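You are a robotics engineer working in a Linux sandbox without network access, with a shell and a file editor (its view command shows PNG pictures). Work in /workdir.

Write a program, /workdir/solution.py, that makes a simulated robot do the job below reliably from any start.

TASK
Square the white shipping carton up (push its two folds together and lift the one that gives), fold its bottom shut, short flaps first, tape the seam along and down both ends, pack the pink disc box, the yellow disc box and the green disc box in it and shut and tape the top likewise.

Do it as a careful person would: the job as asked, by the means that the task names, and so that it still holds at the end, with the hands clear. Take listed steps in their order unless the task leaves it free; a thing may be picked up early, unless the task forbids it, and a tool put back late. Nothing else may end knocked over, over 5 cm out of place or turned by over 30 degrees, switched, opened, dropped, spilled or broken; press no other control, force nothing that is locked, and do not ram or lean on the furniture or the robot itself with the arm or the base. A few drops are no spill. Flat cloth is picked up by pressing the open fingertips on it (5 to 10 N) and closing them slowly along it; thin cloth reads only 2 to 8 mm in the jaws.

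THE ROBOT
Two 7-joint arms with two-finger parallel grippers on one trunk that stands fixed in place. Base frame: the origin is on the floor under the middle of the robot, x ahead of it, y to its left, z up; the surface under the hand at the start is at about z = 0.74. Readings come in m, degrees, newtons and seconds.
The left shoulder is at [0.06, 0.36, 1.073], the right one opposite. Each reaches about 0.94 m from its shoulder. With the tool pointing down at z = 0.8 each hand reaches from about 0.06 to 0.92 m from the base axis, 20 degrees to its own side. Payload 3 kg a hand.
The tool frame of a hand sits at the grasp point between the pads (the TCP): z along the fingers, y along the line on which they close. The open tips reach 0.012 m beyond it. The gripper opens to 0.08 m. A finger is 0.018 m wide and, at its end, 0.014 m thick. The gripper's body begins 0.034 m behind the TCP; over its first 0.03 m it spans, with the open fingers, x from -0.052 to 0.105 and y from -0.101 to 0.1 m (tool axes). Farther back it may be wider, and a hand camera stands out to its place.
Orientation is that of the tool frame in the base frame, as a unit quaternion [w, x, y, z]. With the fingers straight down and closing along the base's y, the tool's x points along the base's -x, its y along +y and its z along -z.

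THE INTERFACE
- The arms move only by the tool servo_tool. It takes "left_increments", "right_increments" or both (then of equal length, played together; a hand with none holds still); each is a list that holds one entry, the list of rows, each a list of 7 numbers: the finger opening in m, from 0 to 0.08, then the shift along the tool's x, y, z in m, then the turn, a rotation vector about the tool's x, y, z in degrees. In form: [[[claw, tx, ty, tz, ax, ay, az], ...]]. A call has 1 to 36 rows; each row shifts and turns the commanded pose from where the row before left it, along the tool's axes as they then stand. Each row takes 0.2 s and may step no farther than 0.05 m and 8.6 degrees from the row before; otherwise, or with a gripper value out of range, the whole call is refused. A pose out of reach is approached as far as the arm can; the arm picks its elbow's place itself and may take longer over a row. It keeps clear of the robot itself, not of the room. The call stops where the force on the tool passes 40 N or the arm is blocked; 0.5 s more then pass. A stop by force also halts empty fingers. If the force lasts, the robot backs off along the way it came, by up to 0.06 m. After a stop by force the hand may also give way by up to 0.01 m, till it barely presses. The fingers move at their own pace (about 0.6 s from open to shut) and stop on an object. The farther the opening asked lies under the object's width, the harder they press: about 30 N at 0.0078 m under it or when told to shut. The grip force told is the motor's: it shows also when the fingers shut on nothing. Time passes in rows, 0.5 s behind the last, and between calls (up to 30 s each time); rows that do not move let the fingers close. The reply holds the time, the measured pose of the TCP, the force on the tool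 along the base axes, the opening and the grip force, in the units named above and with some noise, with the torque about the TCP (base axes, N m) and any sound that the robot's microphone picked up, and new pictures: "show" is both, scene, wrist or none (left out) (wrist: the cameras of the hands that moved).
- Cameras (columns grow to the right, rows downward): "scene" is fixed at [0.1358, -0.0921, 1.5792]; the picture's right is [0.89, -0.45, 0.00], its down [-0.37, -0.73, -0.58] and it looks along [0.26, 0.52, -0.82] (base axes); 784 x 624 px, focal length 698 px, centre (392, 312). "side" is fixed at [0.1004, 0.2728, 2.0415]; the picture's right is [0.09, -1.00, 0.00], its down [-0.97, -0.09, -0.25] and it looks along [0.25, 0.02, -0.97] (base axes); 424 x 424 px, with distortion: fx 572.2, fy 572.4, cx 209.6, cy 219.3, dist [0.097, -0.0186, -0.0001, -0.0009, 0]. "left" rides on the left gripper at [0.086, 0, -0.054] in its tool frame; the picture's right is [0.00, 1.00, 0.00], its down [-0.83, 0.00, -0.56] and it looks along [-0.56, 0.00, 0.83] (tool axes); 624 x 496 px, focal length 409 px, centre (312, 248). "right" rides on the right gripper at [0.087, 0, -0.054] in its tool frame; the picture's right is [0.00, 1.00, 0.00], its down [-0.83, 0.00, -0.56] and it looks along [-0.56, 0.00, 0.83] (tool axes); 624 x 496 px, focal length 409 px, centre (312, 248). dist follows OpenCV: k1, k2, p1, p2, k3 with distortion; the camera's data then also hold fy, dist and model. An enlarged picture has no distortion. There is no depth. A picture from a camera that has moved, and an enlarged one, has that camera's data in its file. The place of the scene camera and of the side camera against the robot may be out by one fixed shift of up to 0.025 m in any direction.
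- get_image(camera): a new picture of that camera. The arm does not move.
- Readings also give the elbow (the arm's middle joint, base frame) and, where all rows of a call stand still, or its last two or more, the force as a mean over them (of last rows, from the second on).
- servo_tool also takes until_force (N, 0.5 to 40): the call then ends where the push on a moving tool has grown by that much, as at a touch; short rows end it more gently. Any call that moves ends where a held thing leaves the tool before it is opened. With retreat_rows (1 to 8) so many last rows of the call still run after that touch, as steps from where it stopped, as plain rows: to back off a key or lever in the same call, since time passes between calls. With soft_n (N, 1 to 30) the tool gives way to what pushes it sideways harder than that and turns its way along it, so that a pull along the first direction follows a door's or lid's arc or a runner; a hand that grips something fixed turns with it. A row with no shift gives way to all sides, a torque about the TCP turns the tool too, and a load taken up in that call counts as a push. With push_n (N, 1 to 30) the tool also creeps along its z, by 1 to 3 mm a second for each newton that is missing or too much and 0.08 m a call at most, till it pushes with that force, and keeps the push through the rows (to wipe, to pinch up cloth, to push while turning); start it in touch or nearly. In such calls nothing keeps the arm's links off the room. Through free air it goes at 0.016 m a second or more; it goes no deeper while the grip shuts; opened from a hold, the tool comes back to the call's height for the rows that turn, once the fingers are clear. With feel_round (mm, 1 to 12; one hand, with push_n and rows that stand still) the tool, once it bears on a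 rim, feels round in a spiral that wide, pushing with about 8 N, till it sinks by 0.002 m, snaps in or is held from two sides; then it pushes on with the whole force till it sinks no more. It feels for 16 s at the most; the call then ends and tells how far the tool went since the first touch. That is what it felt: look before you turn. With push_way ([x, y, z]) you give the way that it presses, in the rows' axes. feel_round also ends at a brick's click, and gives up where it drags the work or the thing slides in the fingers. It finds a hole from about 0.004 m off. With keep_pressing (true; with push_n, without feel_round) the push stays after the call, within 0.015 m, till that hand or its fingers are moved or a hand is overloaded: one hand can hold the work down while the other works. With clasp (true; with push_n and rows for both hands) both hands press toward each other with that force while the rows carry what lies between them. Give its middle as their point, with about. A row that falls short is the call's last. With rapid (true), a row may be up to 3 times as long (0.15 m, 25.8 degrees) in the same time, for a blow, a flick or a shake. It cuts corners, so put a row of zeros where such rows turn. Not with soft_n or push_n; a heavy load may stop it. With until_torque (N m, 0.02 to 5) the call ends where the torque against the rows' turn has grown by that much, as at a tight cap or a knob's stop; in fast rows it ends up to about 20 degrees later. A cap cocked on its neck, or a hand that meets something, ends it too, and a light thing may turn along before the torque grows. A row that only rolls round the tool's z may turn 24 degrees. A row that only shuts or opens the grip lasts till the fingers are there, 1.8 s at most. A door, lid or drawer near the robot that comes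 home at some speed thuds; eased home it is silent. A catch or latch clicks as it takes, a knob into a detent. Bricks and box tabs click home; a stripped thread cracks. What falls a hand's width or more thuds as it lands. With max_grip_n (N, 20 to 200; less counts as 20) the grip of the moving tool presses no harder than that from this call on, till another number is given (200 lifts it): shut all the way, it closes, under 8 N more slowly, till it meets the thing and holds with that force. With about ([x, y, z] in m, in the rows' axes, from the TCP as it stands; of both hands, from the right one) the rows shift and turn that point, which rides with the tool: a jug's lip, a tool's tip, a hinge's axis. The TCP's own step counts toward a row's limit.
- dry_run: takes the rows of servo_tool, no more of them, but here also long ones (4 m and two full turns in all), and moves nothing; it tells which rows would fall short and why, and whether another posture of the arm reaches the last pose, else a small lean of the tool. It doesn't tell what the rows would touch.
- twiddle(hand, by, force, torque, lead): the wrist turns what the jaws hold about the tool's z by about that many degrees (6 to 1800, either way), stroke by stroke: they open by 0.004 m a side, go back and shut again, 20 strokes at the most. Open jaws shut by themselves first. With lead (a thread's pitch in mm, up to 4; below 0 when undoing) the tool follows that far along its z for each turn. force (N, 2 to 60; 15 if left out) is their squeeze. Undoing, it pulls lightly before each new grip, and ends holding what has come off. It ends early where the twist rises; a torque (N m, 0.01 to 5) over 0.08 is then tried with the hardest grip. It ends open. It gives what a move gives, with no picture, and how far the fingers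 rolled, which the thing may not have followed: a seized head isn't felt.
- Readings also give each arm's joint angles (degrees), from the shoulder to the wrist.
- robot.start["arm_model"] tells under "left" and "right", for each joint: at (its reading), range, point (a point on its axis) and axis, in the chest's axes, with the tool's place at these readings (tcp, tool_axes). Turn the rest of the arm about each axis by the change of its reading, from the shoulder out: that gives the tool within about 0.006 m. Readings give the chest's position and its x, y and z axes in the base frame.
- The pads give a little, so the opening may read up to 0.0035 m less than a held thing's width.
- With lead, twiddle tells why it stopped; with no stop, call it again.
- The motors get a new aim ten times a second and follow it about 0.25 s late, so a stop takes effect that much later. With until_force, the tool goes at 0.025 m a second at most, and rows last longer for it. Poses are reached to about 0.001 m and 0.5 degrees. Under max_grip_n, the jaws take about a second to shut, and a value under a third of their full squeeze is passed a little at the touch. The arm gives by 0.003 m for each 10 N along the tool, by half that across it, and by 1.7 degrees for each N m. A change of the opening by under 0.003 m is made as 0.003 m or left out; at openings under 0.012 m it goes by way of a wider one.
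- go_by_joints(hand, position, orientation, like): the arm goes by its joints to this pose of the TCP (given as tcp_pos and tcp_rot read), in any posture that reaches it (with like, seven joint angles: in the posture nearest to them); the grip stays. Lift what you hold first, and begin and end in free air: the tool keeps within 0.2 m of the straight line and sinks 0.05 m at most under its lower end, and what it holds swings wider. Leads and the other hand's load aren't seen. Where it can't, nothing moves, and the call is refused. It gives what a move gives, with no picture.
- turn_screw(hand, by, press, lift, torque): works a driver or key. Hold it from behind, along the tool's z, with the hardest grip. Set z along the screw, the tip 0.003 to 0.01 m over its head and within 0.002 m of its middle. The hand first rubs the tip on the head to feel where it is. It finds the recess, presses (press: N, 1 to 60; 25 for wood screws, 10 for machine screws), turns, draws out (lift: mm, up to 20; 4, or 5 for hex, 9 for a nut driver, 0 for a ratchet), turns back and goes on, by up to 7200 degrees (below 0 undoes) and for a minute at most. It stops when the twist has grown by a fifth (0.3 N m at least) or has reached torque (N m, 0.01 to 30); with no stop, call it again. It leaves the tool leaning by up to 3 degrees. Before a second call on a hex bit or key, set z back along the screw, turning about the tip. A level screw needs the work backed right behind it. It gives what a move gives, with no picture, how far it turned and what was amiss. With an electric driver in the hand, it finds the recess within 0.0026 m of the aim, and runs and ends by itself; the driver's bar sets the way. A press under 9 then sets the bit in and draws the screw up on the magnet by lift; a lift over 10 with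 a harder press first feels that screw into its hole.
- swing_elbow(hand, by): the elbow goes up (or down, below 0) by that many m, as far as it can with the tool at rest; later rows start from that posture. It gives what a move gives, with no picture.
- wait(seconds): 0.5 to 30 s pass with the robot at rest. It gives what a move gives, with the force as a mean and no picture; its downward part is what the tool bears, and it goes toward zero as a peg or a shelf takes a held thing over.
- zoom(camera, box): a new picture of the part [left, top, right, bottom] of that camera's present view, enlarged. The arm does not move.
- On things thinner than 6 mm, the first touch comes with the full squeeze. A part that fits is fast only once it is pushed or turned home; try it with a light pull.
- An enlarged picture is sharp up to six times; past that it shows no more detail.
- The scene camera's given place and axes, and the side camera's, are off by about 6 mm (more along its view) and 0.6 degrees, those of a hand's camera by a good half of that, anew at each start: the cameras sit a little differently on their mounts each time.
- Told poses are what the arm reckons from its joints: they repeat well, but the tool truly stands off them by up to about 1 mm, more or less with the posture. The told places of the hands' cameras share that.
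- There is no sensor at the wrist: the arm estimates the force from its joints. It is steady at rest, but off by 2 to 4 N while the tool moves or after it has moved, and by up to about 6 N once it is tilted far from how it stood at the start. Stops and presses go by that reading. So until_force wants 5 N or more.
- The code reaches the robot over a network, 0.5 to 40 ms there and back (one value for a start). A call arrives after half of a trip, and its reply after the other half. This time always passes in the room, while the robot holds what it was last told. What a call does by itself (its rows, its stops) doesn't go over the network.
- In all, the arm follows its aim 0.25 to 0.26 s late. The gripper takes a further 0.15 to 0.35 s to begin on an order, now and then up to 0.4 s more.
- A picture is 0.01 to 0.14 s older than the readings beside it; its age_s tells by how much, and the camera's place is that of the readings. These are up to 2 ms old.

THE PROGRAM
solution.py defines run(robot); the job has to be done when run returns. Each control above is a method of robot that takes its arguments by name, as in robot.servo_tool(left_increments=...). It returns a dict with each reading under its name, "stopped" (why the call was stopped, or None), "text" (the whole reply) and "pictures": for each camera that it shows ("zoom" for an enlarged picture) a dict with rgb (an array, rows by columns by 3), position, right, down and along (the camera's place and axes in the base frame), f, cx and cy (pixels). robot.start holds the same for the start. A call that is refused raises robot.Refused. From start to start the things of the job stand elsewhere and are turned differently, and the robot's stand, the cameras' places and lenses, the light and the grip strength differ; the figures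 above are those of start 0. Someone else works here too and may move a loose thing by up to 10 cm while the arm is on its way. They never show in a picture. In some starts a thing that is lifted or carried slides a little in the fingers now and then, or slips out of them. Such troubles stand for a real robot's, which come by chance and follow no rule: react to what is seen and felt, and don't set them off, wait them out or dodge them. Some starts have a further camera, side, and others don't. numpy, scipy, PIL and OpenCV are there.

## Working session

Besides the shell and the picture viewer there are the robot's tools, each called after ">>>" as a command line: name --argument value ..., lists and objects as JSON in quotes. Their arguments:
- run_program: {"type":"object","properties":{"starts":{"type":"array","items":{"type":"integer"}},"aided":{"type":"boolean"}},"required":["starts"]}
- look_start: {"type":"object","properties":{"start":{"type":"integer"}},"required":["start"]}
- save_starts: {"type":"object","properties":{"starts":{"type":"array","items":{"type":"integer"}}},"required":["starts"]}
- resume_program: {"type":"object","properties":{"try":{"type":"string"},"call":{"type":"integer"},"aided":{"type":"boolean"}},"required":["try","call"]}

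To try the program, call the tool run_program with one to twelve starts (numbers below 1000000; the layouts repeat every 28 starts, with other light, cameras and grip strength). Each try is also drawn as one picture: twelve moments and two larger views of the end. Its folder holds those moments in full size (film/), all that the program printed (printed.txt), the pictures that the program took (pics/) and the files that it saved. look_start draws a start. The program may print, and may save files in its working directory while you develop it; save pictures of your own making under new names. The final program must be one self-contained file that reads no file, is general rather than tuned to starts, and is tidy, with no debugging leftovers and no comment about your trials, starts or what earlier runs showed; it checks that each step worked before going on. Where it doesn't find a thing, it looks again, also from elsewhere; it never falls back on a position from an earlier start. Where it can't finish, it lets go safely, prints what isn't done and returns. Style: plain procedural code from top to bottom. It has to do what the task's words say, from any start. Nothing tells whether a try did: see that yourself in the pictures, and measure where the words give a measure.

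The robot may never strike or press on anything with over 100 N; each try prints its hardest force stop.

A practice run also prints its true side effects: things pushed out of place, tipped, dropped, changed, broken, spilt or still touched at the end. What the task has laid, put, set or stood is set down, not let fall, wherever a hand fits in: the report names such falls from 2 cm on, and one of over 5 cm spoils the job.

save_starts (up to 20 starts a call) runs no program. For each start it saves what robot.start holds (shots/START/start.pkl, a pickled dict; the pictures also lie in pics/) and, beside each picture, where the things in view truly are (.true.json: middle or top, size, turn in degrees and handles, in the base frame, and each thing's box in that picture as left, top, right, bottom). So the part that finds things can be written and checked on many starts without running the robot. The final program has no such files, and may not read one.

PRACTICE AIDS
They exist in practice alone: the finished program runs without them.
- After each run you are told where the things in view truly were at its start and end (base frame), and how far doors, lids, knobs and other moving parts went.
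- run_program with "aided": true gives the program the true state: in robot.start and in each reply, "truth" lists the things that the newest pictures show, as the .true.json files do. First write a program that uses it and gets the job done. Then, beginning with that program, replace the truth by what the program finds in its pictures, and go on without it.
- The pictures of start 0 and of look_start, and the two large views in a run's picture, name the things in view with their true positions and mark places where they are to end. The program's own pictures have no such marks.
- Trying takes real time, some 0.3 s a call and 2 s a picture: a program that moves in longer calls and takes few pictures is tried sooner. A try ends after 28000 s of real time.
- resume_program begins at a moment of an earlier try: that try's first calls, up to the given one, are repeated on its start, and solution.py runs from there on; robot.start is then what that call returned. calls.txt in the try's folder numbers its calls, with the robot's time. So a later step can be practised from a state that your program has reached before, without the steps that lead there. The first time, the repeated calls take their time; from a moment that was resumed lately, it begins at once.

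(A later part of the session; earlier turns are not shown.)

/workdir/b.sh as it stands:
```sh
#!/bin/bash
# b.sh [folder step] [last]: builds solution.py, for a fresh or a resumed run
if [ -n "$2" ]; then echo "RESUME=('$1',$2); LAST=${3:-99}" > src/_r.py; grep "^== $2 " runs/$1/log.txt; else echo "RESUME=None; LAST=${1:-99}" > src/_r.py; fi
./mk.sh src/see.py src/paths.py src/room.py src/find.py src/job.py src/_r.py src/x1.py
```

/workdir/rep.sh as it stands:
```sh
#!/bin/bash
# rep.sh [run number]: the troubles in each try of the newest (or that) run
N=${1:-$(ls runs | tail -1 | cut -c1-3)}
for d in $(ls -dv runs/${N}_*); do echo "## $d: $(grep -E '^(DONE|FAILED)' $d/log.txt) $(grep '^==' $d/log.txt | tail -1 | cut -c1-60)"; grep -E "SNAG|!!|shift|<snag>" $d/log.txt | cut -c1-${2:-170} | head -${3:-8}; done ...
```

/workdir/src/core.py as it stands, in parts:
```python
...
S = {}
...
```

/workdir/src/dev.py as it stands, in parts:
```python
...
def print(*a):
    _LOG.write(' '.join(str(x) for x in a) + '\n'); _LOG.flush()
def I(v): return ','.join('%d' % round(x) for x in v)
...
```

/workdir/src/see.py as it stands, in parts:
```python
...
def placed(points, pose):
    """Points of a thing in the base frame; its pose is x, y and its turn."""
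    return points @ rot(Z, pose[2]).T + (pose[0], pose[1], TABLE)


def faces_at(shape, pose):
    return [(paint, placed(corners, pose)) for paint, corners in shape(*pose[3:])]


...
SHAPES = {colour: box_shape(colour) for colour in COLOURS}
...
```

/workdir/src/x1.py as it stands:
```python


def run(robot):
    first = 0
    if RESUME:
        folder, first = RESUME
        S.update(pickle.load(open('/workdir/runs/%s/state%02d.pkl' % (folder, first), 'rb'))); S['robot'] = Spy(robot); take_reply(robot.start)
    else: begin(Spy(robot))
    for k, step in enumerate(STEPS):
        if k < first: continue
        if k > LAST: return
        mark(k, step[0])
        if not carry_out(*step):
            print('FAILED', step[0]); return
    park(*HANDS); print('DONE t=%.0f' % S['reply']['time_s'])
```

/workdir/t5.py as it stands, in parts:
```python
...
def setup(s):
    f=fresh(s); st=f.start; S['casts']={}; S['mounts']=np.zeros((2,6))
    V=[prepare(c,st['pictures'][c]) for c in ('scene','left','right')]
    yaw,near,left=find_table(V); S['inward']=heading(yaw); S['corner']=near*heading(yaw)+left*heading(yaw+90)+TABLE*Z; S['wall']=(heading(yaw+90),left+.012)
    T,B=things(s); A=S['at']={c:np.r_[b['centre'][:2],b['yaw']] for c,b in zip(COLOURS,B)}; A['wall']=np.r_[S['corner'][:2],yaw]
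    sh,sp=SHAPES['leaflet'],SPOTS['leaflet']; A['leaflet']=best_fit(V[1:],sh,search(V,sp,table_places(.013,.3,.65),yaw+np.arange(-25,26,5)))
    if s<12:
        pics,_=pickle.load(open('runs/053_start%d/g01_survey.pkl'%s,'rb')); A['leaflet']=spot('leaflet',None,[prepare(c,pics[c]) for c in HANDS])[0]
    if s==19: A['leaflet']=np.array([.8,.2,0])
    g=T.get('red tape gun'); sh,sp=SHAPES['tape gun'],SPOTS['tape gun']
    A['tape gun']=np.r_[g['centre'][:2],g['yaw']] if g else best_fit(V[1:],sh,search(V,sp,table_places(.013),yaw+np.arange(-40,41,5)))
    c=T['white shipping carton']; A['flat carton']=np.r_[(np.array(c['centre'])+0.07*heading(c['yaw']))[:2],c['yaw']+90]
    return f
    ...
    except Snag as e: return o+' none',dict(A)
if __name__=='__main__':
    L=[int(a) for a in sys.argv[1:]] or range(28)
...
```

```bash
cd /workdir; head -14 runs/060_start17/log.txt | cut -c1-200; cat > t10.py <<'E'
from t5 import *
import matplotlib
E
python3 -c "import matplotlib" ; cat > t10.py <<'E'
from t5 import *
def top(s,work=None,flat=None):
    A=S['at']; im=np.full((620,560,3),255,np.uint8); px=lambda p:np.int32(np.c_[280-p[:,1]*450+20,560-p[:,0]*500*0.9])
    def poly(P,c,t=1): cv2.polylines(im,[px(np.array(P))],True,c,t)
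    poly(placed(np.array([[0,0,0],[.8,0,0],[.8,-1.3,0],[0,-1.3,0]]),A['wall']),(0,80,160),2)
    for n,c in (('pink',(180,120,255)),('yellow',(0,200,220)),('green',(0,160,0)),('tape gun',(0,0,255)),('leaflet',(0,0,0)),('flat carton',(150,150,150))):
        for _,f in faces_at(SHAPES[n],A[n]): poly(f,c)
    for y in (.36,-.36): cv2.circle(im,tuple(int(v) for v in px(np.array([[.06,y,0]]))[0]),20,(0,0,0))
    for p,c in ((work,(255,0,0)),):
        if p is not None: poly(placed(np.array([[.1,.07,0],[-.1,.07,0],[-.1,-.07,0],[.1,-.07,0]]),p),c,2)
    cv2.putText(im,str(s),(10,30),0,1,(0,0,0),2); return im
if __name__=='__main__':
    out=[]
    for s in [int(a) for a in sys.argv[1:]]:
        setup(s); out.append(top(s)); print(s,{k:I(v*(1e3,1e3,1)) for k,v in S['at'].items()})
    cv2.imwrite('v/a.png',np.hstack(out))
E
python3 t10.py 8 25 0; ls shots/8/pics
```

```text
== 0 look the table over t=0 call=0 g=0 cpu=0
   table 371,588,0
  see pink 475,535,153 q0.80 err 1,-1,0
  see yell 684,504,26 q0.67 err 1,-2,0
  see gree 578,436,82 q0.70 err 1,-2,-1
  see tapegun 570,-142,353 q0.85 
  see leaf 827,101,13 q0.96 
  see flatcart 561,185,12 q0.63 err -1,-3,0
== 1 bring the flat carton within reach t=5 call=5 g=1 cpu=7
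   work 609,95,-6 0.8+1.2 n=17 gaps 174,100,43,27,26 0.1,0.9,0.0,0.0,0.0,0.0,0.0
   flat 519,137,-30 1.2+2.3 n=29 gaps 138,121,36,29,83 0.0,0.6,1.6
   route left 561,185,12 540,161,-9 540,161,-30 519,137,-30
  again flatcart 561,184,12 q0.62 
  see flatcart 526,148,351 q0.61 
8 {'pink': '757,-81,158', 'yellow': '874,-200,93', 'green': '912,-94,-53', 'wall': '816,100,-44', 'leaflet': '811,-481,-49', 'tape gun': '492,-641,-49', 'flat carton': '626,-347,-42'}
25 {'pink': '811,-24,73', 'yellow': '766,-110,147', 'green': '906,-153,-31', 'wall': '794,91,-44', 'leaflet': '882,-446,-30', 'tape gun': '435,-573,-38', 'flat carton': '720,-366,-30'}
0 {'pink': '413,495,-157', 'yellow': '524,452,118', 'green': '592,554,82', 'wall': '225,630,0', 'leaflet': '624,246,3', 'tape gun': '470,-81,-4', 'flat carton': '454,189,10'}
000_left.json
000_left.png
000_left.true.json
000_right.json
000_right.png
000_right.true.json
000_scene.json
000_scene.png
000_scene.true.json
000_side.json
000_side.png
000_side.true.jsonTraceback (most recent call last):
  File "<string>", line 1, in <module>
    import matplotlib
ModuleNotFoundError: No module named 'matplotlib'
```

View /workdir/v/a.png

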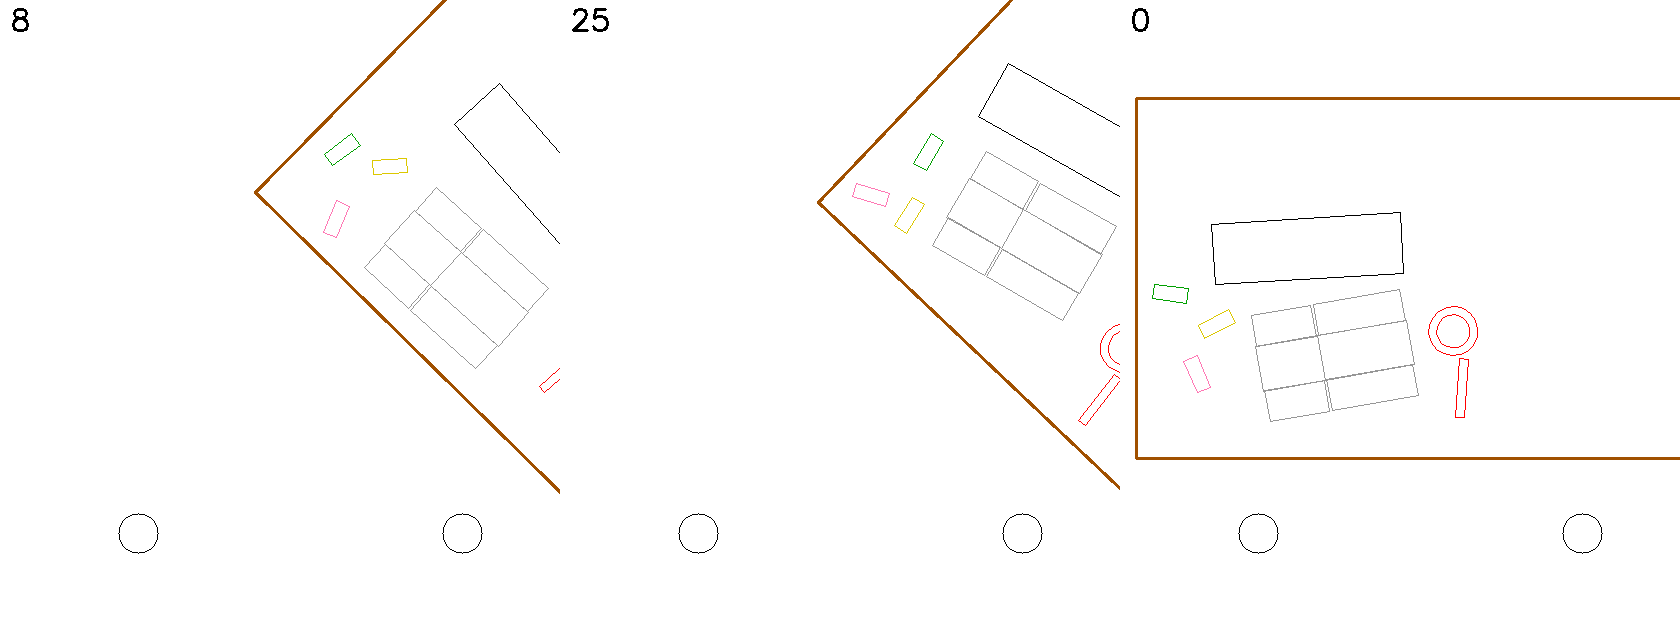

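```bash
cd /workdir; ./b.sh
```

```text
(no output)
```

>>> run_program --starts '[0,1,2,3,4,9,10,17]' --aided true

```text
start 0: the program ran to its end; ended at 176 s after 87 calls; force stops 0; side effects: none; picture: runs/065_start0/film.png
truly, at the start (base frame, m): white shipping carton middle [0.442, 0.258, 0.741], turned -80.0 degrees; disc box middle [0.413, 0.495, 0.778], turned -157.0 degrees; white shipping carton inside top [0.398, 0.251, 0.813], turned -80.0 degrees; disc box middle [0.524, 0.452, 0.778], turned 118.0 degrees; disc box middle [0.592, 0.554, 0.778], turned 82.0 degrees; white shipping carton back wall middle [0.466, 0.12, 0.75], turned to 178.0 degrees (shut 90.0, open 0.0); white shipping carton back top flap middle [0.55, 0.135, 0.75], turned to 0.0 degrees (shut 90.0, open 0.0); red tape gun middle [0.47, -0.081, 0.769], turned -4.0 degrees; white shipping carton back bottom flap middle [0.382, 0.106, 0.75], turned to 0.0 degrees (shut 90.0, open 0.0); leaflet middle [0.724, 0.256, 0.873], turned -87.0 degrees; white shipping carton front top flap middle [0.526, 0.273, 0.741], turned to 0.0 degrees (shut 90.0, open 0.0); white shipping carton left wall middle [0.437, 0.288, 0.747], turned to 2.0 degrees (shut 90.0, open 0.0); white shipping carton left top flap middle [0.517, 0.302, 0.747], turned to 0.0 degrees (shut 90.0, open 0.0); white shipping carton front bottom flap middle [0.358, 0.244, 0.741], turned to 0.0 degrees (shut 90.0, open 0.0); white shipping carton left bottom flap middle [0.356, 0.274, 0.747], turned to 0.0 degrees (shut 90.0, open 0.0)
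truly, at the end (base frame, m): white shipping carton middle [0.415, 0.286, 0.838], turned -110.0 degrees; disc box middle [0.413, 0.495, 0.778], turned -157.0 degrees; white shipping carton inside top [0.349, 0.237, 0.859], turned -110.0 degrees; disc box middle [0.524, 0.452, 0.778], turned 118.0 degrees; disc box middle [0.592, 0.554, 0.778], turned 82.0 degrees; white shipping carton left bottom flap middle [0.323, 0.275, 0.936], turned to 0.0 degrees (shut 90.0, open 0.0); white shipping carton left wall middle [0.4, 0.246, 0.936], turned to 72.6 degrees (shut 90.0, open 0.0); white shipping carton left top flap middle [0.477, 0.218, 0.936], turned to 0.0 degrees (shut 90.0, open 0.0); white shipping carton back bottom flap middle [0.285, 0.181, 0.839], turned to 0.1 degrees (shut 90.0, open 0.0); white shipping carton back wall middle [0.365, 0.151, 0.839], turned to 107.4 degrees (shut 90.0, open 0.0); white shipping carton front bottom flap middle [0.334, 0.315, 0.838], turned to 0.1 degrees (shut 90.0, open 0.0); white shipping carton back top flap middle [0.445, 0.122, 0.839], turned to 0.0 degrees (shut 90.0, open 0.0); white shipping carton front top flap middle [0.495, 0.256, 0.838], turned to 0.1 degrees (shut 90.0, open 0.0)
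truly, parts that move: white shipping carton back wall turns from 90 (shut) to 0 (open) degrees: 178 at the start, 49.1 to 178 on the way, 107.4 at the end; white shipping carton back top flap turns from 90 (shut) to 0 (open) degrees: 0 at the start, 0 to 0 on the way, 0 at the end; white shipping carton back bottom flap turns from 90 (shut) to 0 (open) degrees: 0 at the start, 0 to 0.1 on the way, 0.1 at the end; white shipping carton front top flap turns from 90 (shut) to 0 (open) degrees: 0 at the start, 0 to 0.1 on the way, 0.1 at the end; white shipping carton left wall turns from 90 (shut) to 0 (open) degrees: 2 at the start, 2 to 130.9 on the way, 72.6 at the end; white shipping carton left top flap turns from 90 (shut) to 0 (open) degrees: 0 at the start, 0 to 0 on the way, 0 at the end; white shipping carton front bottom flap turns from 90 (shut) to 0 (open) degrees: 0 at the start, 0 to 0.1 on the way, 0.1 at the end; white shipping carton left bottom flap turns from 90 (shut) to 0 (open) degrees: 0 at the start, 0 to 0 on the way, 0 at the end

start 1: the program ran to its end; ended at 338 s after 136 calls; force stops 4, the hardest at 40 N; side effects: none; picture: runs/065_start1/film.png
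truly, at the start (base frame, m): white shipping carton middle [0.634, 0.234, 0.741], turned -99.0 degrees; disc box middle [0.47, 0.375, 0.778], turned 111.0 degrees; white shipping carton inside top [0.59, 0.241, 0.813], turned -99.0 degrees; disc box middle [0.609, 0.514, 0.778], turned -98.0 degrees; disc box middle [0.548, 0.405, 0.778], turned 112.0 degrees; white shipping carton back bottom flap middle [0.528, 0.109, 0.75], turned to 0.0 degrees (shut 90.0, open 0.0); white shipping carton right bottom flap middle [0.527, 0.078, 0.744], turned to -0.0 degrees (shut 90.0, open 0.0); white shipping carton back wall middle [0.613, 0.096, 0.75], turned to 178.0 degrees (shut 90.0, open 0.0); white shipping carton back top flap middle [0.697, 0.083, 0.75], turned to 0.0 degrees (shut 90.0, open 0.0); white shipping carton front bottom flap middle [0.549, 0.247, 0.741], turned to 0.0 degrees (shut 90.0, open 0.0); white shipping carton left bottom flap middle [0.557, 0.276, 0.747], turned to 0.0 degrees (shut 90.0, open 0.0); white shipping carton left wall middle [0.638, 0.264, 0.747], turned to 2.0 degrees (shut 90.0, open 0.0); white shipping carton front top flap middle [0.718, 0.221, 0.741], turned to 0.0 degrees (shut 90.0, open 0.0); white shipping carton left top flap middle [0.719, 0.252, 0.747], turned to 0.0 degrees (shut 90.0, open 0.0); red tape gun middle [0.688, -0.159, 0.769], turned -5.0 degrees
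truly, at the end (base frame, m): white shipping carton middle [0.518, 0.131, 0.86], turned -168.0 degrees; disc box middle [0.47, 0.375, 0.778], turned 111.0 degrees; white shipping carton inside top [0.533, 0.061, 0.905], turned -168.0 degrees; disc box middle [0.609, 0.514, 0.778], turned -98.0 degrees; disc box middle [0.548, 0.405, 0.778], turned 112.0 degrees; white shipping carton front bottom flap middle [0.524, 0.104, 0.932], turned to 52.4 degrees (shut 90.0, open 0.0); white shipping carton back bottom flap middle [0.542, 0.019, 0.932], turned to 52.4 degrees (shut 90.0, open 0.0); white shipping carton right bottom flap middle [0.468, 0.048, 0.909], turned to 87.0 degrees (shut 90.0, open 0.0); white shipping carton left bottom flap middle [0.598, 0.075, 0.909], turned to 87.0 degrees (shut 90.0, open 0.0); white shipping carton back wall middle [0.547, -0.009, 0.86], turned to 90.1 degrees (shut 90.0, open 0.0); white shipping carton right wall middle [0.433, 0.04, 0.86], turned to 89.9 degrees (shut 90.0, open 0.0); white shipping carton left wall middle [0.632, 0.082, 0.86], turned to 89.9 degrees (shut 90.0, open 0.0); white shipping carton front top flap middle [0.518, 0.13, 0.775], turned to 1.5 degrees (shut 90.0, open 0.0); white shipping carton back top flap middle [0.547, -0.008, 0.775], turned to 0.9 degrees (shut 90.0, open 0.0); white shipping carton right top flap middle [0.434, 0.041, 0.778], turned to 1.2 degrees (shut 90.0, open 0.0)
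truly, parts that move: white shipping carton back bottom flap turns from 90 (shut) to 0 (open) degrees: 0 at the start, -1.8 to 90.3 on the way, 52.4 at the end; white shipping carton right bottom flap turns from 90 (shut) to 0 (open) degrees: -0 at the start, -0 to 108.5 on the way, 87 at the end; white shipping carton back wall turns from 90 (shut) to 0 (open) degrees: 178 at the start, 48.7 to 178 on the way, 90.1 at the end; white shipping carton back top flap turns from 90 (shut) to 0 (open) degrees: 0 at the start, -0.3 to 2.4 on the way, 0.9 at the end; white shipping carton front bottom flap turns from 90 (shut) to 0 (open) degrees: 0 at the start, -1.5 to 90.3 on the way, 52.4 at the end; white shipping carton left bottom flap turns from 90 (shut) to 0 (open) degrees: 0 at the start, 0 to 108.6 on the way, 87 at the end; white shipping carton left wall turns from 90 (shut) to 0 (open) degrees: 2 at the start, 2 to 131.3 on the way, 89.9 at the end; white shipping carton front top flap turns from 90 (shut) to 0 (open) degrees: 0 at the start, 0 to 2.6 on the way, 1.5 at the end

start 2: the program ran to its end; ended at 433 s after 181 calls; force stops 0; side effects: none; picture: runs/065_start2/film.png
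truly, at the start (base frame, m): white shipping carton middle [0.553, 0.167, 0.741], turned -88.0 degrees; disc box middle [0.604, 0.334, 0.778], turned 118.0 degrees; white shipping carton inside top [0.508, 0.165, 0.813], turned -88.0 degrees; disc box middle [0.476, 0.361, 0.778], turned 31.0 degrees; disc box middle [0.737, 0.425, 0.778], turned 119.0 degrees; white shipping carton back wall middle [0.558, 0.027, 0.75], turned to 178.0 degrees (shut 90.0, open 0.0); white shipping carton right wall middle [0.559, -0.003, 0.744], turned to 2.0 degrees (shut 90.0, open 0.0); white shipping carton right top flap middle [0.641, 0.0, 0.744], turned to -0.0 degrees (shut 90.0, open 0.0); white shipping carton back top flap middle [0.643, 0.03, 0.75], turned to 0.0 degrees (shut 90.0, open 0.0); red tape gun middle [0.659, -0.159, 0.769], turned 31.0 degrees; white shipping carton right bottom flap middle [0.477, -0.006, 0.744], turned to -0.0 degrees (shut 90.0, open 0.0); white shipping carton back bottom flap middle [0.473, 0.024, 0.75], turned to 0.0 degrees (shut 90.0, open 0.0); white shipping carton front top flap middle [0.638, 0.17, 0.741], turned to 0.0 degrees (shut 90.0, open 0.0); white shipping carton left bottom flap middle [0.47, 0.194, 0.747], turned to 0.0 degrees (shut 90.0, open 0.0); white shipping carton left wall middle [0.552, 0.197, 0.747], turned to 2.0 degrees (shut 90.0, open 0.0); white shipping carton front bottom flap middle [0.468, 0.164, 0.741], turned to 0.0 degrees (shut 90.0, open 0.0)
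truly, at the end (base frame, m): white shipping carton middle [0.431, 0.201, 0.86], turned -178.0 degrees; disc box middle [0.62, 0.434, 0.778], turned 134.0 degrees; white shipping carton inside top [0.434, 0.129, 0.905], turned -178.0 degrees; disc box middle [0.476, 0.361, 0.778], turned 31.0 degrees; disc box middle [0.737, 0.425, 0.778], turned 119.0 degrees; white shipping carton back bottom flap middle [0.435, 0.093, 0.91], turned to 90.0 degrees (shut 90.0, open 0.0); white shipping carton front bottom flap middle [0.432, 0.165, 0.91], turned to 90.0 degrees (shut 90.0, open 0.0); white shipping carton left bottom flap middle [0.5, 0.132, 0.907], turned to 89.7 degrees (shut 90.0, open 0.0); white shipping carton right bottom flap middle [0.368, 0.127, 0.907], turned to 89.7 degrees (shut 90.0, open 0.0); white shipping carton back wall middle [0.437, 0.058, 0.86], turned to 90.1 degrees (shut 90.0, open 0.0); white shipping carton left wall middle [0.535, 0.133, 0.86], turned to 89.9 degrees (shut 90.0, open 0.0); white shipping carton right wall middle [0.332, 0.125, 0.86], turned to 89.9 degrees (shut 90.0, open 0.0); white shipping carton back top flap middle [0.437, 0.058, 0.775], turned to 0.3 degrees (shut 90.0, open 0.0); white shipping carton front top flap middle [0.431, 0.2, 0.775], turned to 1.5 degrees (shut 90.0, open 0.0)
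truly, parts that move: white shipping carton back wall turns from 90 (shut) to 0 (open) degrees: 178 at the start, 48.5 to 178 on the way, 90.1 at the end; white shipping carton right wall turns from 90 (shut) to 0 (open) degrees: 2 at the start, 2 to 131.5 on the way, 89.9 at the end; white shipping carton right top flap turns from 90 (shut) to 0 (open) degrees: -0 at the start, -0 to 1.4 on the way, 1.2 at the end; white shipping carton back top flap turns from 90 (shut) to 0 (open) degrees: 0 at the start, -0.3 to 2.4 on the way, 0.3 at the end; white shipping carton right bottom flap turns from 90 (shut) to 0 (open) degrees: -0 at the start, -0 to 105.6 on the way, 89.7 at the end; white shipping carton back bottom flap turns from 90 (shut) to 0 (open) degrees: 0 at the start, -1.8 to 90.3 on the way, 90 at the end; white shipping carton front top flap turns from 90 (shut) to 0 (open) degrees: 0 at the start, 0 to 2.8 on the way, 1.5 at the end; white shipping carton left bottom flap turns from 90 (shut) to 0 (open) degrees: 0 at the start, 0 to 111.5 on the way, 89.7 at the end

start 3: the program ran to its end; ended at 401 s after 165 calls; force stops 0; side effects: none; picture: runs/065_start3/film.png
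truly, at the start (base frame, m): white shipping carton middle [0.543, 0.175, 0.741], turned -128.0 degrees; disc box middle [0.402, 0.461, 0.778], turned 150.0 degrees; white shipping carton inside top [0.508, 0.202, 0.813], turned -128.0 degrees; disc box middle [0.524, 0.417, 0.778], turned -158.0 degrees; disc box middle [0.633, 0.428, 0.778], turned 103.0 degrees; white shipping carton back wall middle [0.458, 0.064, 0.75], turned to 178.0 degrees (shut 90.0, open 0.0); white shipping carton back top flap middle [0.526, 0.012, 0.75], turned to 0.0 degrees (shut 90.0, open 0.0); white shipping carton right top flap middle [0.505, -0.01, 0.744], turned to -0.0 degrees (shut 90.0, open 0.0); white shipping carton back bottom flap middle [0.39, 0.116, 0.75], turned to 0.0 degrees (shut 90.0, open 0.0); white shipping carton right bottom flap middle [0.374, 0.09, 0.744], turned to -0.0 degrees (shut 90.0, open 0.0); white shipping carton front top flap middle [0.611, 0.123, 0.741], turned to 0.0 degrees (shut 90.0, open 0.0); white shipping carton left wall middle [0.561, 0.199, 0.747], turned to 2.0 degrees (shut 90.0, open 0.0); white shipping carton left top flap middle [0.627, 0.149, 0.747], turned to 0.0 degrees (shut 90.0, open 0.0); white shipping carton front bottom flap middle [0.475, 0.227, 0.741], turned to 0.0 degrees (shut 90.0, open 0.0); white shipping carton left bottom flap middle [0.496, 0.249, 0.747], turned to 0.0 degrees (shut 90.0, open 0.0); red tape gun middle [0.52, -0.198, 0.769], turned 3.0 degrees
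truly, at the end (base frame, m): white shipping carton middle [0.315, 0.155, 0.86], turned -161.0 degrees; disc box middle [0.402, 0.461, 0.778], turned 150.0 degrees; white shipping carton inside top [0.339, 0.088, 0.905], turned -161.0 degrees; disc box middle [0.524, 0.417, 0.778], turned -158.0 degrees; disc box middle [0.633, 0.428, 0.778], turned 103.0 degrees; white shipping carton back bottom flap middle [0.351, 0.054, 0.91], turned to 90.0 degrees (shut 90.0, open 0.0); white shipping carton front bottom flap middle [0.327, 0.122, 0.91], turned to 90.0 degrees (shut 90.0, open 0.0); white shipping carton left bottom flap middle [0.401, 0.11, 0.907], turned to 89.7 degrees (shut 90.0, open 0.0); white shipping carton right bottom flap middle [0.276, 0.066, 0.907], turned to 89.7 degrees (shut 90.0, open 0.0); white shipping carton back wall middle [0.362, 0.02, 0.86], turned to 90.2 degrees (shut 90.0, open 0.0); white shipping carton left wall middle [0.434, 0.122, 0.86], turned to 89.8 degrees (shut 90.0, open 0.0); white shipping carton right wall middle [0.243, 0.054, 0.86], turned to 89.8 degrees (shut 90.0, open 0.0); white shipping carton back top flap middle [0.362, 0.021, 0.775], turned to 0.7 degrees (shut 90.0, open 0.0); white shipping carton front top flap middle [0.315, 0.155, 0.775], turned to 1.5 degrees (shut 90.0, open 0.0)
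truly, parts that move: white shipping carton back wall turns from 90 (shut) to 0 (open) degrees: 178 at the start, 48.7 to 178 on the way, 90.2 at the end; white shipping carton back top flap turns from 90 (shut) to 0 (open) degrees: 0 at the start, -0.6 to 2.4 on the way, 0.7 at the end; white shipping carton right top flap turns from 90 (shut) to 0 (open) degrees: -0 at the start, -0 to 1.2 on the way, 1 at the end; white shipping carton back bottom flap turns from 90 (shut) to 0 (open) degrees: 0 at the start, -1.8 to 90.3 on the way, 90 at the end; white shipping carton right bottom flap turns from 90 (shut) to 0 (open) degrees: -0 at the start, -0 to 109.8 on the way, 89.7 at the end; white shipping carton front top flap turns from 90 (shut) to 0 (open) degrees: 0 at the start, 0 to 2.6 on the way, 1.5 at the end; white shipping carton left wall turns from 90 (shut) to 0 (open) degrees: 2 at the start, 2 to 131.3 on the way, 89.8 at the end; white shipping carton left top flap turns from 90 (shut) to 0 (open) degrees: 0 at the start, 0 to 0 on the way, 0 at the end

start 4: the program ran to its end; ended at 663 s after 290 calls; force stops 0; side effects: none; picture: runs/065_start4/film.png
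truly, at the start (base frame, m): white shipping carton middle [0.632, 0.17, 0.741], turned -165.0 degrees; disc box middle [0.506, 0.516, 0.778], turned 111.0 degrees; white shipping carton inside top [0.62, 0.213, 0.813], turned -165.0 degrees; disc box middle [0.417, 0.399, 0.778], turned -114.0 degrees; disc box middle [0.689, 0.491, 0.778], turned 152.0 degrees; white shipping carton back top flap middle [0.519, 0.051, 0.75], turned to 0.0 degrees (shut 90.0, open 0.0); white shipping carton back wall middle [0.497, 0.134, 0.75], turned to 178.0 degrees (shut 90.0, open 0.0); white shipping carton front top flap middle [0.654, 0.087, 0.741], turned to 0.0 degrees (shut 90.0, open 0.0); white shipping carton left top flap middle [0.682, 0.098, 0.747], turned to 0.0 degrees (shut 90.0, open 0.0); white shipping carton left wall middle [0.661, 0.178, 0.747], turned to 2.0 degrees (shut 90.0, open 0.0); white shipping carton back bottom flap middle [0.475, 0.216, 0.75], turned to 0.0 degrees (shut 90.0, open 0.0); white shipping carton front bottom flap middle [0.61, 0.252, 0.741], turned to 0.0 degrees (shut 90.0, open 0.0); white shipping carton left bottom flap middle [0.64, 0.257, 0.747], turned to 0.0 degrees (shut 90.0, open 0.0); white shipping carton right bottom flap middle [0.447, 0.205, 0.744], turned to -0.0 degrees (shut 90.0, open 0.0); red tape gun middle [0.589, -0.136, 0.769], turned 10.0 degrees; leaflet middle [0.909, 0.17, 0.873], turned -90.0 degrees
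truly, at the end (base frame, m): white shipping carton middle [0.514, 0.202, 0.791], turned 6.0 degrees; disc box middle [0.563, 0.165, 0.784], turned 8.0 degrees; white shipping carton inside top [0.521, 0.13, 0.747], turned 6.0 degrees; disc box middle [0.574, 0.11, 0.784], turned 6.0 degrees; disc box middle [0.689, 0.491, 0.778], turned 152.0 degrees; white shipping carton left top flap middle [0.421, 0.12, 0.873], turned to 1.1 degrees (shut 90.0, open 0.0); white shipping carton back top flap middle [0.532, 0.029, 0.86], turned to -57.6 degrees (shut 90.0, open 0.0); white shipping carton front top flap middle [0.511, 0.232, 0.859], turned to -59.3 degrees (shut 90.0, open 0.0); white shipping carton right top flap middle [0.622, 0.141, 0.873], turned to 0.9 degrees (shut 90.0, open 0.0); white shipping carton back wall middle [0.529, 0.059, 0.791], turned to 90.3 degrees (shut 90.0, open 0.0); white shipping carton left wall middle [0.42, 0.12, 0.791], turned to 89.7 degrees (shut 90.0, open 0.0)
truly, parts that move: white shipping carton back top flap turns from 90 (shut) to 0 (open) degrees: 0 at the start, -105.4 to 2.6 on the way, -57.6 at the end; white shipping carton back wall turns from 90 (shut) to 0 (open) degrees: 178 at the start, 48.4 to 178 on the way, 90.3 at the end; white shipping carton front top flap turns from 90 (shut) to 0 (open) degrees: 0 at the start, -108.9 to 2.5 on the way, -59.3 at the end; white shipping carton left top flap turns from 90 (shut) to 0 (open) degrees: 0 at the start, 0 to 1.1 on the way, 1.1 at the end; white shipping carton left wall turns from 90 (shut) to 0 (open) degrees: 2 at the start, 2 to 131.6 on the way, 89.7 at the end; white shipping carton back bottom flap turns from 90 (shut) to 0 (open) degrees: 0 at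 the start, -2 to 90.4 on the way, 90 at the end; white shipping carton front bottom flap turns from 90 (shut) to 0 (open) degrees: 0 at the start, -1.5 to 90.3 on the way, 90.1 at the end; white shipping carton left bottom flap turns from 90 (shut) to 0 (open) degrees: 0 at the start, 0 to 107.2 on the way, 89.8 at the end

start 9: the program ran to its end; ended at 244 s after 111 calls; force stops 0; side effects: none; picture: runs/065_start9/film.png
truly, at the start (base frame, m): disc box middle [0.486, 0.357, 0.778], turned 166.0 degrees; white shipping carton inside top [0.646, 0.228, 0.813], turned -149.0 degrees; disc box middle [0.608, 0.516, 0.778], turned -154.0 degrees; disc box middle [0.692, 0.419, 0.778], turned 119.0 degrees; white shipping carton right wall middle [0.524, 0.101, 0.744], turned to 2.0 degrees (shut 90.0, open 0.0); white shipping carton right bottom flap middle [0.481, 0.171, 0.744], turned to -0.0 degrees (shut 90.0, open 0.0); white shipping carton back wall middle [0.549, 0.117, 0.75], turned to 178.0 degrees (shut 90.0, open 0.0); white shipping carton right top flap middle [0.566, 0.031, 0.744], turned to -0.0 degrees (shut 90.0, open 0.0); white shipping carton back bottom flap middle [0.505, 0.19, 0.75], turned to 0.0 degrees (shut 90.0, open 0.0); white shipping carton back top flap middle [0.594, 0.044, 0.75], turned to 0.0 degrees (shut 90.0, open 0.0); white shipping carton front bottom flap middle [0.624, 0.263, 0.741], turned to 0.0 degrees (shut 90.0, open 0.0); red tape gun middle [0.611, -0.092, 0.769], turned 2.0 degrees; white shipping carton left bottom flap middle [0.652, 0.275, 0.747], turned to 0.0 degrees (shut 90.0, open 0.0); white shipping carton front top flap middle [0.713, 0.117, 0.741], turned to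 0.0 degrees (shut 90.0, open 0.0); white shipping carton left wall middle [0.694, 0.205, 0.747], turned to 2.0 degrees (shut 90.0, open 0.0)
truly, at the end (base frame, m): white shipping carton middle [0.544, 0.287, 0.838], turned -108.0 degrees; disc box middle [0.507, 0.439, 0.778], turned 166.0 degrees; disc box middle [0.608, 0.516, 0.778], turned -154.0 degrees; disc box middle [0.692, 0.419, 0.778], turned 119.0 degrees; white shipping carton left bottom flap middle [0.453, 0.272, 0.936], turned to 0.0 degrees (shut 90.0, open 0.0); white shipping carton left wall middle [0.531, 0.247, 0.936], turned to 72.6 degrees (shut 90.0, open 0.0); white shipping carton left top flap middle [0.609, 0.222, 0.936], turned to 0.0 degrees (shut 90.0, open 0.0); white shipping carton back bottom flap middle [0.419, 0.177, 0.839], turned to 0.0 degrees (shut 90.0, open 0.0); white shipping carton back wall middle [0.5, 0.151, 0.839], turned to 107.4 degrees (shut 90.0, open 0.0); white shipping carton front bottom flap middle [0.463, 0.313, 0.838], turned to 0.1 degrees (shut 90.0, open 0.0); white shipping carton back top flap middle [0.582, 0.125, 0.839], turned to 0.0 degrees (shut 90.0, open 0.0); white shipping carton front top flap middle [0.625, 0.261, 0.838], turned to 0.1 degrees (shut 90.0, open 0.0)
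truly, parts that move: white shipping carton right wall turns from 90 (shut) to 0 (open) degrees: 2 at the start, 2 to 130.8 on the way, 72.6 at the end; white shipping carton right bottom flap turns from 90 (shut) to 0 (open) degrees: -0 at the start, -0 to -0 on the way, 0 at the end; white shipping carton back wall turns from 90 (shut) to 0 (open) degrees: 178 at the start, 49.2 to 178 on the way, 107.4 at the end; white shipping carton right top flap turns from 90 (shut) to 0 (open) degrees: -0 at the start, -0 to -0 on the way, -0 at the end; white shipping carton back bottom flap turns from 90 (shut) to 0 (open) degrees: 0 at the start, 0 to 0 on the way, 0 at the end; white shipping carton back top flap turns from 90 (shut) to 0 (open) degrees: 0 at the start, 0 to 0 on the way, 0 at the end; white shipping carton front bottom flap turns from 90 (shut) to 0 (open) degrees: 0 at the start, 0 to 0.1 on the way, 0.1 at the end; white shipping carton left bottom flap turns from 90 (shut) to 0 (open) degrees: 0 at the start, 0 to 0 on the way, 0 at the end

start 10: the program ran to its end; ended at 725 s after 318 calls; force stops 0; side effects: none; picture: runs/065_start10/film.png
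truly, at the start (base frame, m): white shipping carton middle [0.729, 0.163, 0.741], turned -108.0 degrees; disc box middle [0.528, 0.449, 0.778], turned -24.0 degrees; white shipping carton inside top [0.686, 0.176, 0.813], turned -108.0 degrees; disc box middle [0.52, 0.247, 0.778], turned -56.0 degrees; disc box middle [0.635, 0.448, 0.778], turned -62.0 degrees; white shipping carton right bottom flap middle [0.599, 0.026, 0.744], turned to -0.0 degrees (shut 90.0, open 0.0); white shipping carton back bottom flap middle [0.605, 0.055, 0.75], turned to 0.0 degrees (shut 90.0, open 0.0); red tape gun middle [0.616, -0.162, 0.769], turned 17.0 degrees; white shipping carton left bottom flap middle [0.659, 0.216, 0.747], turned to 0.0 degrees (shut 90.0, open 0.0); white shipping carton right wall middle [0.677, 0.001, 0.744], turned to 2.0 degrees (shut 90.0, open 0.0); white shipping carton back wall middle [0.686, 0.03, 0.75], turned to 178.0 degrees (shut 90.0, open 0.0); white shipping carton front bottom flap middle [0.647, 0.189, 0.741], turned to 0.0 degrees (shut 90.0, open 0.0)
truly, at the end (base frame, m): white shipping carton middle [0.536, 0.103, 0.791], turned 0.0 degrees; disc box middle [0.584, 0.059, 0.784], turned 0.0 degrees; white shipping carton inside top [0.535, 0.031, 0.747], turned 0.0 degrees; disc box middle [0.577, 0.004, 0.784], turned 0.0 degrees; disc box middle [0.635, 0.448, 0.778], turned -62.0 degrees; white shipping carton left top flap middle [0.435, 0.032, 0.873], turned to 1.3 degrees (shut 90.0, open 0.0); white shipping carton back top flap middle [0.535, -0.071, 0.86], turned to -58.8 degrees (shut 90.0, open 0.0); white shipping carton front top flap middle [0.536, 0.133, 0.859], turned to -59.4 degrees (shut 90.0, open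 0.0); white shipping carton right top flap middle [0.637, 0.03, 0.873], turned to 1.0 degrees (shut 90.0, open 0.0); white shipping carton back wall middle [0.535, -0.041, 0.791], turned to 90.2 degrees (shut 90.0, open 0.0); white shipping carton left wall middle [0.434, 0.032, 0.791], turned to 89.8 degrees (shut 90.0, open 0.0)
truly, parts that move: white shipping carton right bottom flap turns from 90 (shut) to 0 (open) degrees: -0 at the start, -0 to 107.3 on the way, 89.8 at the end; white shipping carton back bottom flap turns from 90 (shut) to 0 (open) degrees: 0 at the start, -1.5 to 90.4 on the way, 90 at the end; white shipping carton left bottom flap turns from 90 (shut) to 0 (open) degrees: 0 at the start, 0 to 109 on the way, 89.8 at the end; white shipping carton right wall turns from 90 (shut) to 0 (open) degrees: 2 at the start, 2 to 131.2 on the way, 89.8 at the end; white shipping carton back wall turns from 90 (shut) to 0 (open) degrees: 178 at the start, 48.8 to 178 on the way, 90.2 at the end; white shipping carton front bottom flap turns from 90 (shut) to 0 (open) degrees: 0 at the start, -1.5 to 90.3 on the way, 90.1 at the end; white shipping carton left wall turns from 90 (shut) to 0 (open) degrees: 2 at the start, 2 to 131.2 on the way, 89.8 at the end; white shipping carton left top flap turns from 90 (shut) to 0 (open) degrees: 0 at the start, 0 to 1.3 on the way, 1.3 at the end

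start 17: the program ran to its end; ended at 229 s after 105 calls; force stops 1, the hardest at 40 N; side effects: none; picture: runs/065_start17/film.png
truly, at the start (base frame, m): white shipping carton middle [0.548, 0.256, 0.741], turned -78.0 degrees; disc box middle [0.474, 0.536, 0.778], turned 153.0 degrees; white shipping carton inside top [0.505, 0.246, 0.813], turned -78.0 degrees; disc box middle [0.683, 0.506, 0.778], turned 26.0 degrees; disc box middle [0.577, 0.438, 0.778], turned 83.0 degrees; white shipping carton back bottom flap middle [0.494, 0.101, 0.75], turned to 0.0 degrees (shut 90.0, open 0.0); white shipping carton right bottom flap middle [0.503, 0.072, 0.744], turned to -0.0 degrees (shut 90.0, open 0.0); white shipping carton back wall middle [0.577, 0.119, 0.75], turned to 178.0 degrees (shut 90.0, open 0.0); white shipping carton right wall middle [0.583, 0.089, 0.744], turned to 2.0 degrees (shut 90.0, open 0.0); white shipping carton front bottom flap middle [0.465, 0.238, 0.741], turned to 0.0 degrees (shut 90.0, open 0.0); white shipping carton left bottom flap middle [0.462, 0.268, 0.747], turned to 0.0 degrees (shut 90.0, open 0.0); white shipping carton back top flap middle [0.661, 0.136, 0.75], turned to 0.0 degrees (shut 90.0, open 0.0); white shipping carton right top flap middle [0.664, 0.106, 0.744], turned to -0.0 degrees (shut 90.0, open 0.0); white shipping carton left wall middle [0.542, 0.285, 0.747], turned to 2.0 degrees (shut 90.0, open 0.0); red tape gun middle [0.573, -0.141, 0.769], turned -6.0 degrees; white shipping carton front top flap middle [0.632, 0.273, 0.741], turned to 0.0 degrees (shut 90.0, open 0.0)
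truly, at the end (base frame, m): white shipping carton middle [0.503, 0.293, 0.838], turned -94.0 degrees; disc box middle [0.474, 0.536, 0.778], turned 153.0 degrees; white shipping carton inside top [0.453, 0.228, 0.86], turned -94.0 degrees; disc box middle [0.683, 0.506, 0.778], turned 26.0 degrees; disc box middle [0.577, 0.438, 0.778], turned 83.0 degrees; white shipping carton left bottom flap middle [0.418, 0.258, 0.935], turned to 0.0 degrees (shut 90.0, open 0.0); white shipping carton left wall middle [0.5, 0.252, 0.935], turned to 72.3 degrees (shut 90.0, open 0.0); white shipping carton left top flap middle [0.582, 0.246, 0.935], turned to 0.0 degrees (shut 90.0, open 0.0); white shipping carton front bottom flap middle [0.418, 0.299, 0.838], turned to 0.1 degrees (shut 90.0, open 0.0); white shipping carton back bottom flap middle [0.407, 0.157, 0.839], turned to 0.1 degrees (shut 90.0, open 0.0); white shipping carton back wall middle [0.492, 0.15, 0.839], turned to 107.7 degrees (shut 90.0, open 0.0); white shipping carton front top flap middle [0.588, 0.286, 0.838], turned to 0.1 degrees (shut 90.0, open 0.0); white shipping carton back top flap middle [0.577, 0.144, 0.839], turned to 0.0 degrees (shut 90.0, open 0.0)
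truly, parts that move: white shipping carton back bottom flap turns from 90 (shut) to 0 (open) degrees: 0 at the start, 0 to 0.1 on the way, 0.1 at the end; white shipping carton right bottom flap turns from 90 (shut) to 0 (open) degrees: -0 at the start, -0 to -0 on the way, 0 at the end; white shipping carton back wall turns from 90 (shut) to 0 (open) degrees: 178 at the start, 48.5 to 178 on the way, 107.7 at the end; white shipping carton right wall turns from 90 (shut) to 0 (open) degrees: 2 at the start, 2 to 131.5 on the way, 72.3 at the end; white shipping carton front bottom flap turns from 90 (shut) to 0 (open) degrees: 0 at the start, 0 to 0.1 on the way, 0.1 at the end; white shipping carton left bottom flap turns from 90 (shut) to 0 (open) degrees: 0 at the start, 0 to 0 on the way, 0 at the end; white shipping carton back top flap turns from 90 (shut) to 0 (open) degrees: 0 at the start, 0 to 0 on the way, 0 at the end; white shipping carton right top flap turns from 90 (shut) to 0 (open) degrees: -0 at the start, -0 to -0 on the way, -0 at the end
```

```bash
cd /workdir; ./rep.sh
```

```text
## runs/065_start0: FAILED stand it bottom up == 3 stand it bottom up t=145 call=39 g=5 cpu=40
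SNAG Trouble while trying to stand it bottom up: the right arm has no posture for the next move.
   <snag> lw=73 | C 415,286,838 yaw -110 tilt 73
SNAG not done stand it bottom up
SNAG Trouble while trying to stand it bottom up: the right arm has no posture for the next move.
   <snag> lw=73 | C 415,286,838 yaw -110 tilt 73
SNAG not done stand it bottom up
SNAG Trouble while trying to stand it bottom up: the right arm has no posture for the next move.
   <snag> lw=73 | C 415,286,838 yaw -110 tilt 73
## runs/065_start1: FAILED tape the bottom == 6 tape the bottom t=286 call=91 g=12 cpu=34
     !! t=128.5 stopped in row 16 (right hand): the force on the tool passed its limit at 40 N (the readings are from after the stop); the command
SNAG Trouble while trying to square the carton up: a move was stopped: stopped in row 16 (right hand): the force on the tool passed its limit at 40 N (the readings are fr
   <snag> rw=74 | C 539,221,836 yaw -95 tilt 70
     !! t=294.3 stopped in row 6 (right hand): the force on the tool passed its limit at 40 N (the readings are from after the stop) (hand on the 
SNAG Trouble while trying to tape the bottom: a move was stopped: stopped in row 6 (right hand): the force on the tool passed its limit at 40 N (the readings are from aft
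   <snag> fbf=52 bbf=52 rbf=87 lbf=87 rw=90 | C 518,131,860 yaw -168 tilt 90
SNAG not done tape the bottom
     !! t=311.6 stopped in row 4 (right hand): the force on the tool passed its limit at 40 N (the readings are from after the stop); the commande
## runs/065_start2: FAILED tape the bottom == 6 tape the bottom t=316 call=110 g=15 cpu=43
   shift pink 602,332,118 622,432,133 askew 0
SNAG Trouble while trying to tape the bottom: the tape gun does not sit in the hand.
   <snag> rbf=90 rw=90 bbf=90 fbf=90 lbf=90 ftf=2 | C 522,209,860 yaw -175 tilt 90
     !! t=392.1 heard: snap
SNAG not done tape the bottom
SNAG Trouble while trying to tape the bottom: the arms have no postures for the next move.
   <snag> fbf=90 lbf=90 rbf=90 bbf=90 rw=90 | C 431,201,860 yaw -178 tilt 90
SNAG not done tape the bottom
## runs/065_start3: FAILED tape the bottom == 6 tape the bottom t=284 call=92 g=11 cpu=38
SNAG Trouble while trying to tape the bottom: the tape gun does not sit in the hand.
   <snag> rbf=90 rw=90 bbf=90 fbf=90 lbf=90 | C 424,177,860 yaw -169 tilt 90
     !! t=361.8 heard: snap
SNAG not done tape the bottom
SNAG Trouble while trying to tape the bottom: the arms have no postures for the next move.
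   <snag> fbf=90 lbf=90 bbf=90 rbf=90 rw=90 | C 315,155,860 yaw -161 tilt 90
SNAG not done tape the bottom
SNAG Trouble while trying to tape the bottom: the arms have no postures for the next move.
## runs/065_start4: FAILED pack the green box == 12 pack the green box t=620 call=252 g=32 cpu=50
     !! t=396.5 heard: snap
SNAG Trouble while trying to pack the green box: the left arm has no posture for the next move.
   <snag> ftf=-59 | C 514,202,791 yaw 6 tilt 90
SNAG not done pack the green box
SNAG Trouble while trying to pack the green box: the left arm has no posture for the next move.
   <snag> ftf=-59 | C 514,202,791 yaw 6 tilt 90
SNAG not done pack the green box
SNAG Trouble while trying to pack the green box: the left arm has no posture for the next move.
## runs/065_start9: FAILED stand it bottom up == 3 stand it bottom up t=184 call=57 g=9 cpu=38
   shift pink 485,358,-14 505,438,-14 askew 0
     !! t=192.7 right hand out of reach, approached as far as the arm can: row 3 (row 3: the arm would meet the other arm; short by 0.025 m and 0.
     !! t=193.5 right hand out of reach, approached as far as the arm can: row 1 (row 1: the arm would meet the other arm; short by 0.019 m and 0.
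     !! t=194.2 right hand out of reach, approached as far as the arm can: row 1 (row 1: the arm would meet the other arm; short by 0.019 m and 0.
SNAG Trouble while trying to stand it bottom up: the right hand does not reach its place.
   <snag> rw=73 | C 544,287,838 yaw -108 tilt 73
     !! t=196.7 right hand out of reach, approached as far as the arm can: row 1 (row 1: the arm would meet the other arm; short by 0.004 m and 0.
SNAG not done stand it bottom up
## runs/065_start10: FAILED pack the green box == 12 pack the green box t=681 call=282 g=39 cpu=59
   shift yellow 519,247,124 639,347,139 askew 0
     !! t=432.0 heard: snap
   shift pink 527,450,156 527,430,156 askew -15
SNAG Trouble while trying to pack the green box: the left arm has no posture for the next move.
   <snag> ftf=-59 | C 536,103,791 yaw 0 tilt 90
SNAG not done pack the green box
SNAG Trouble while trying to pack the green box: the left arm has no posture for the next move.
   <snag> ftf=-59 | C 536,103,791 yaw 0 tilt 90
## runs/065_start17: FAILED stand it bottom up == 3 stand it bottom up t=167 call=55 g=8 cpu=35
     !! t=151.0 stopped in row 16 (right hand): the force on the tool passed its limit at 40 N (the readings are from after the stop); the command
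SNAG Trouble while trying to square the carton up: a move was stopped: stopped in row 16 (right hand): the force on the tool passed its limit at 40 N (the readings are fr
   <snag> rw=74
     !! t=175.8 right hand out of reach, approached as far as the arm can: row 3 (row 3: the arm would meet the other arm; short by 0.036 m and 0.
     !! t=176.6 right hand out of reach, approached as far as the arm can: row 1 (row 1: the arm would meet the other arm; short by 0.018 m and 0.
     !! t=177.3 right hand out of reach, approached as far as the arm can: row 1 (row 1: the arm would meet the other arm; short by 0.018 m and 0.
SNAG Trouble while trying to stand it bottom up: the right hand does not reach its place.
   <snag> rw=72 | C 503,293,838 yaw -94 tilt 72
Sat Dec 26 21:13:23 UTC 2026
```

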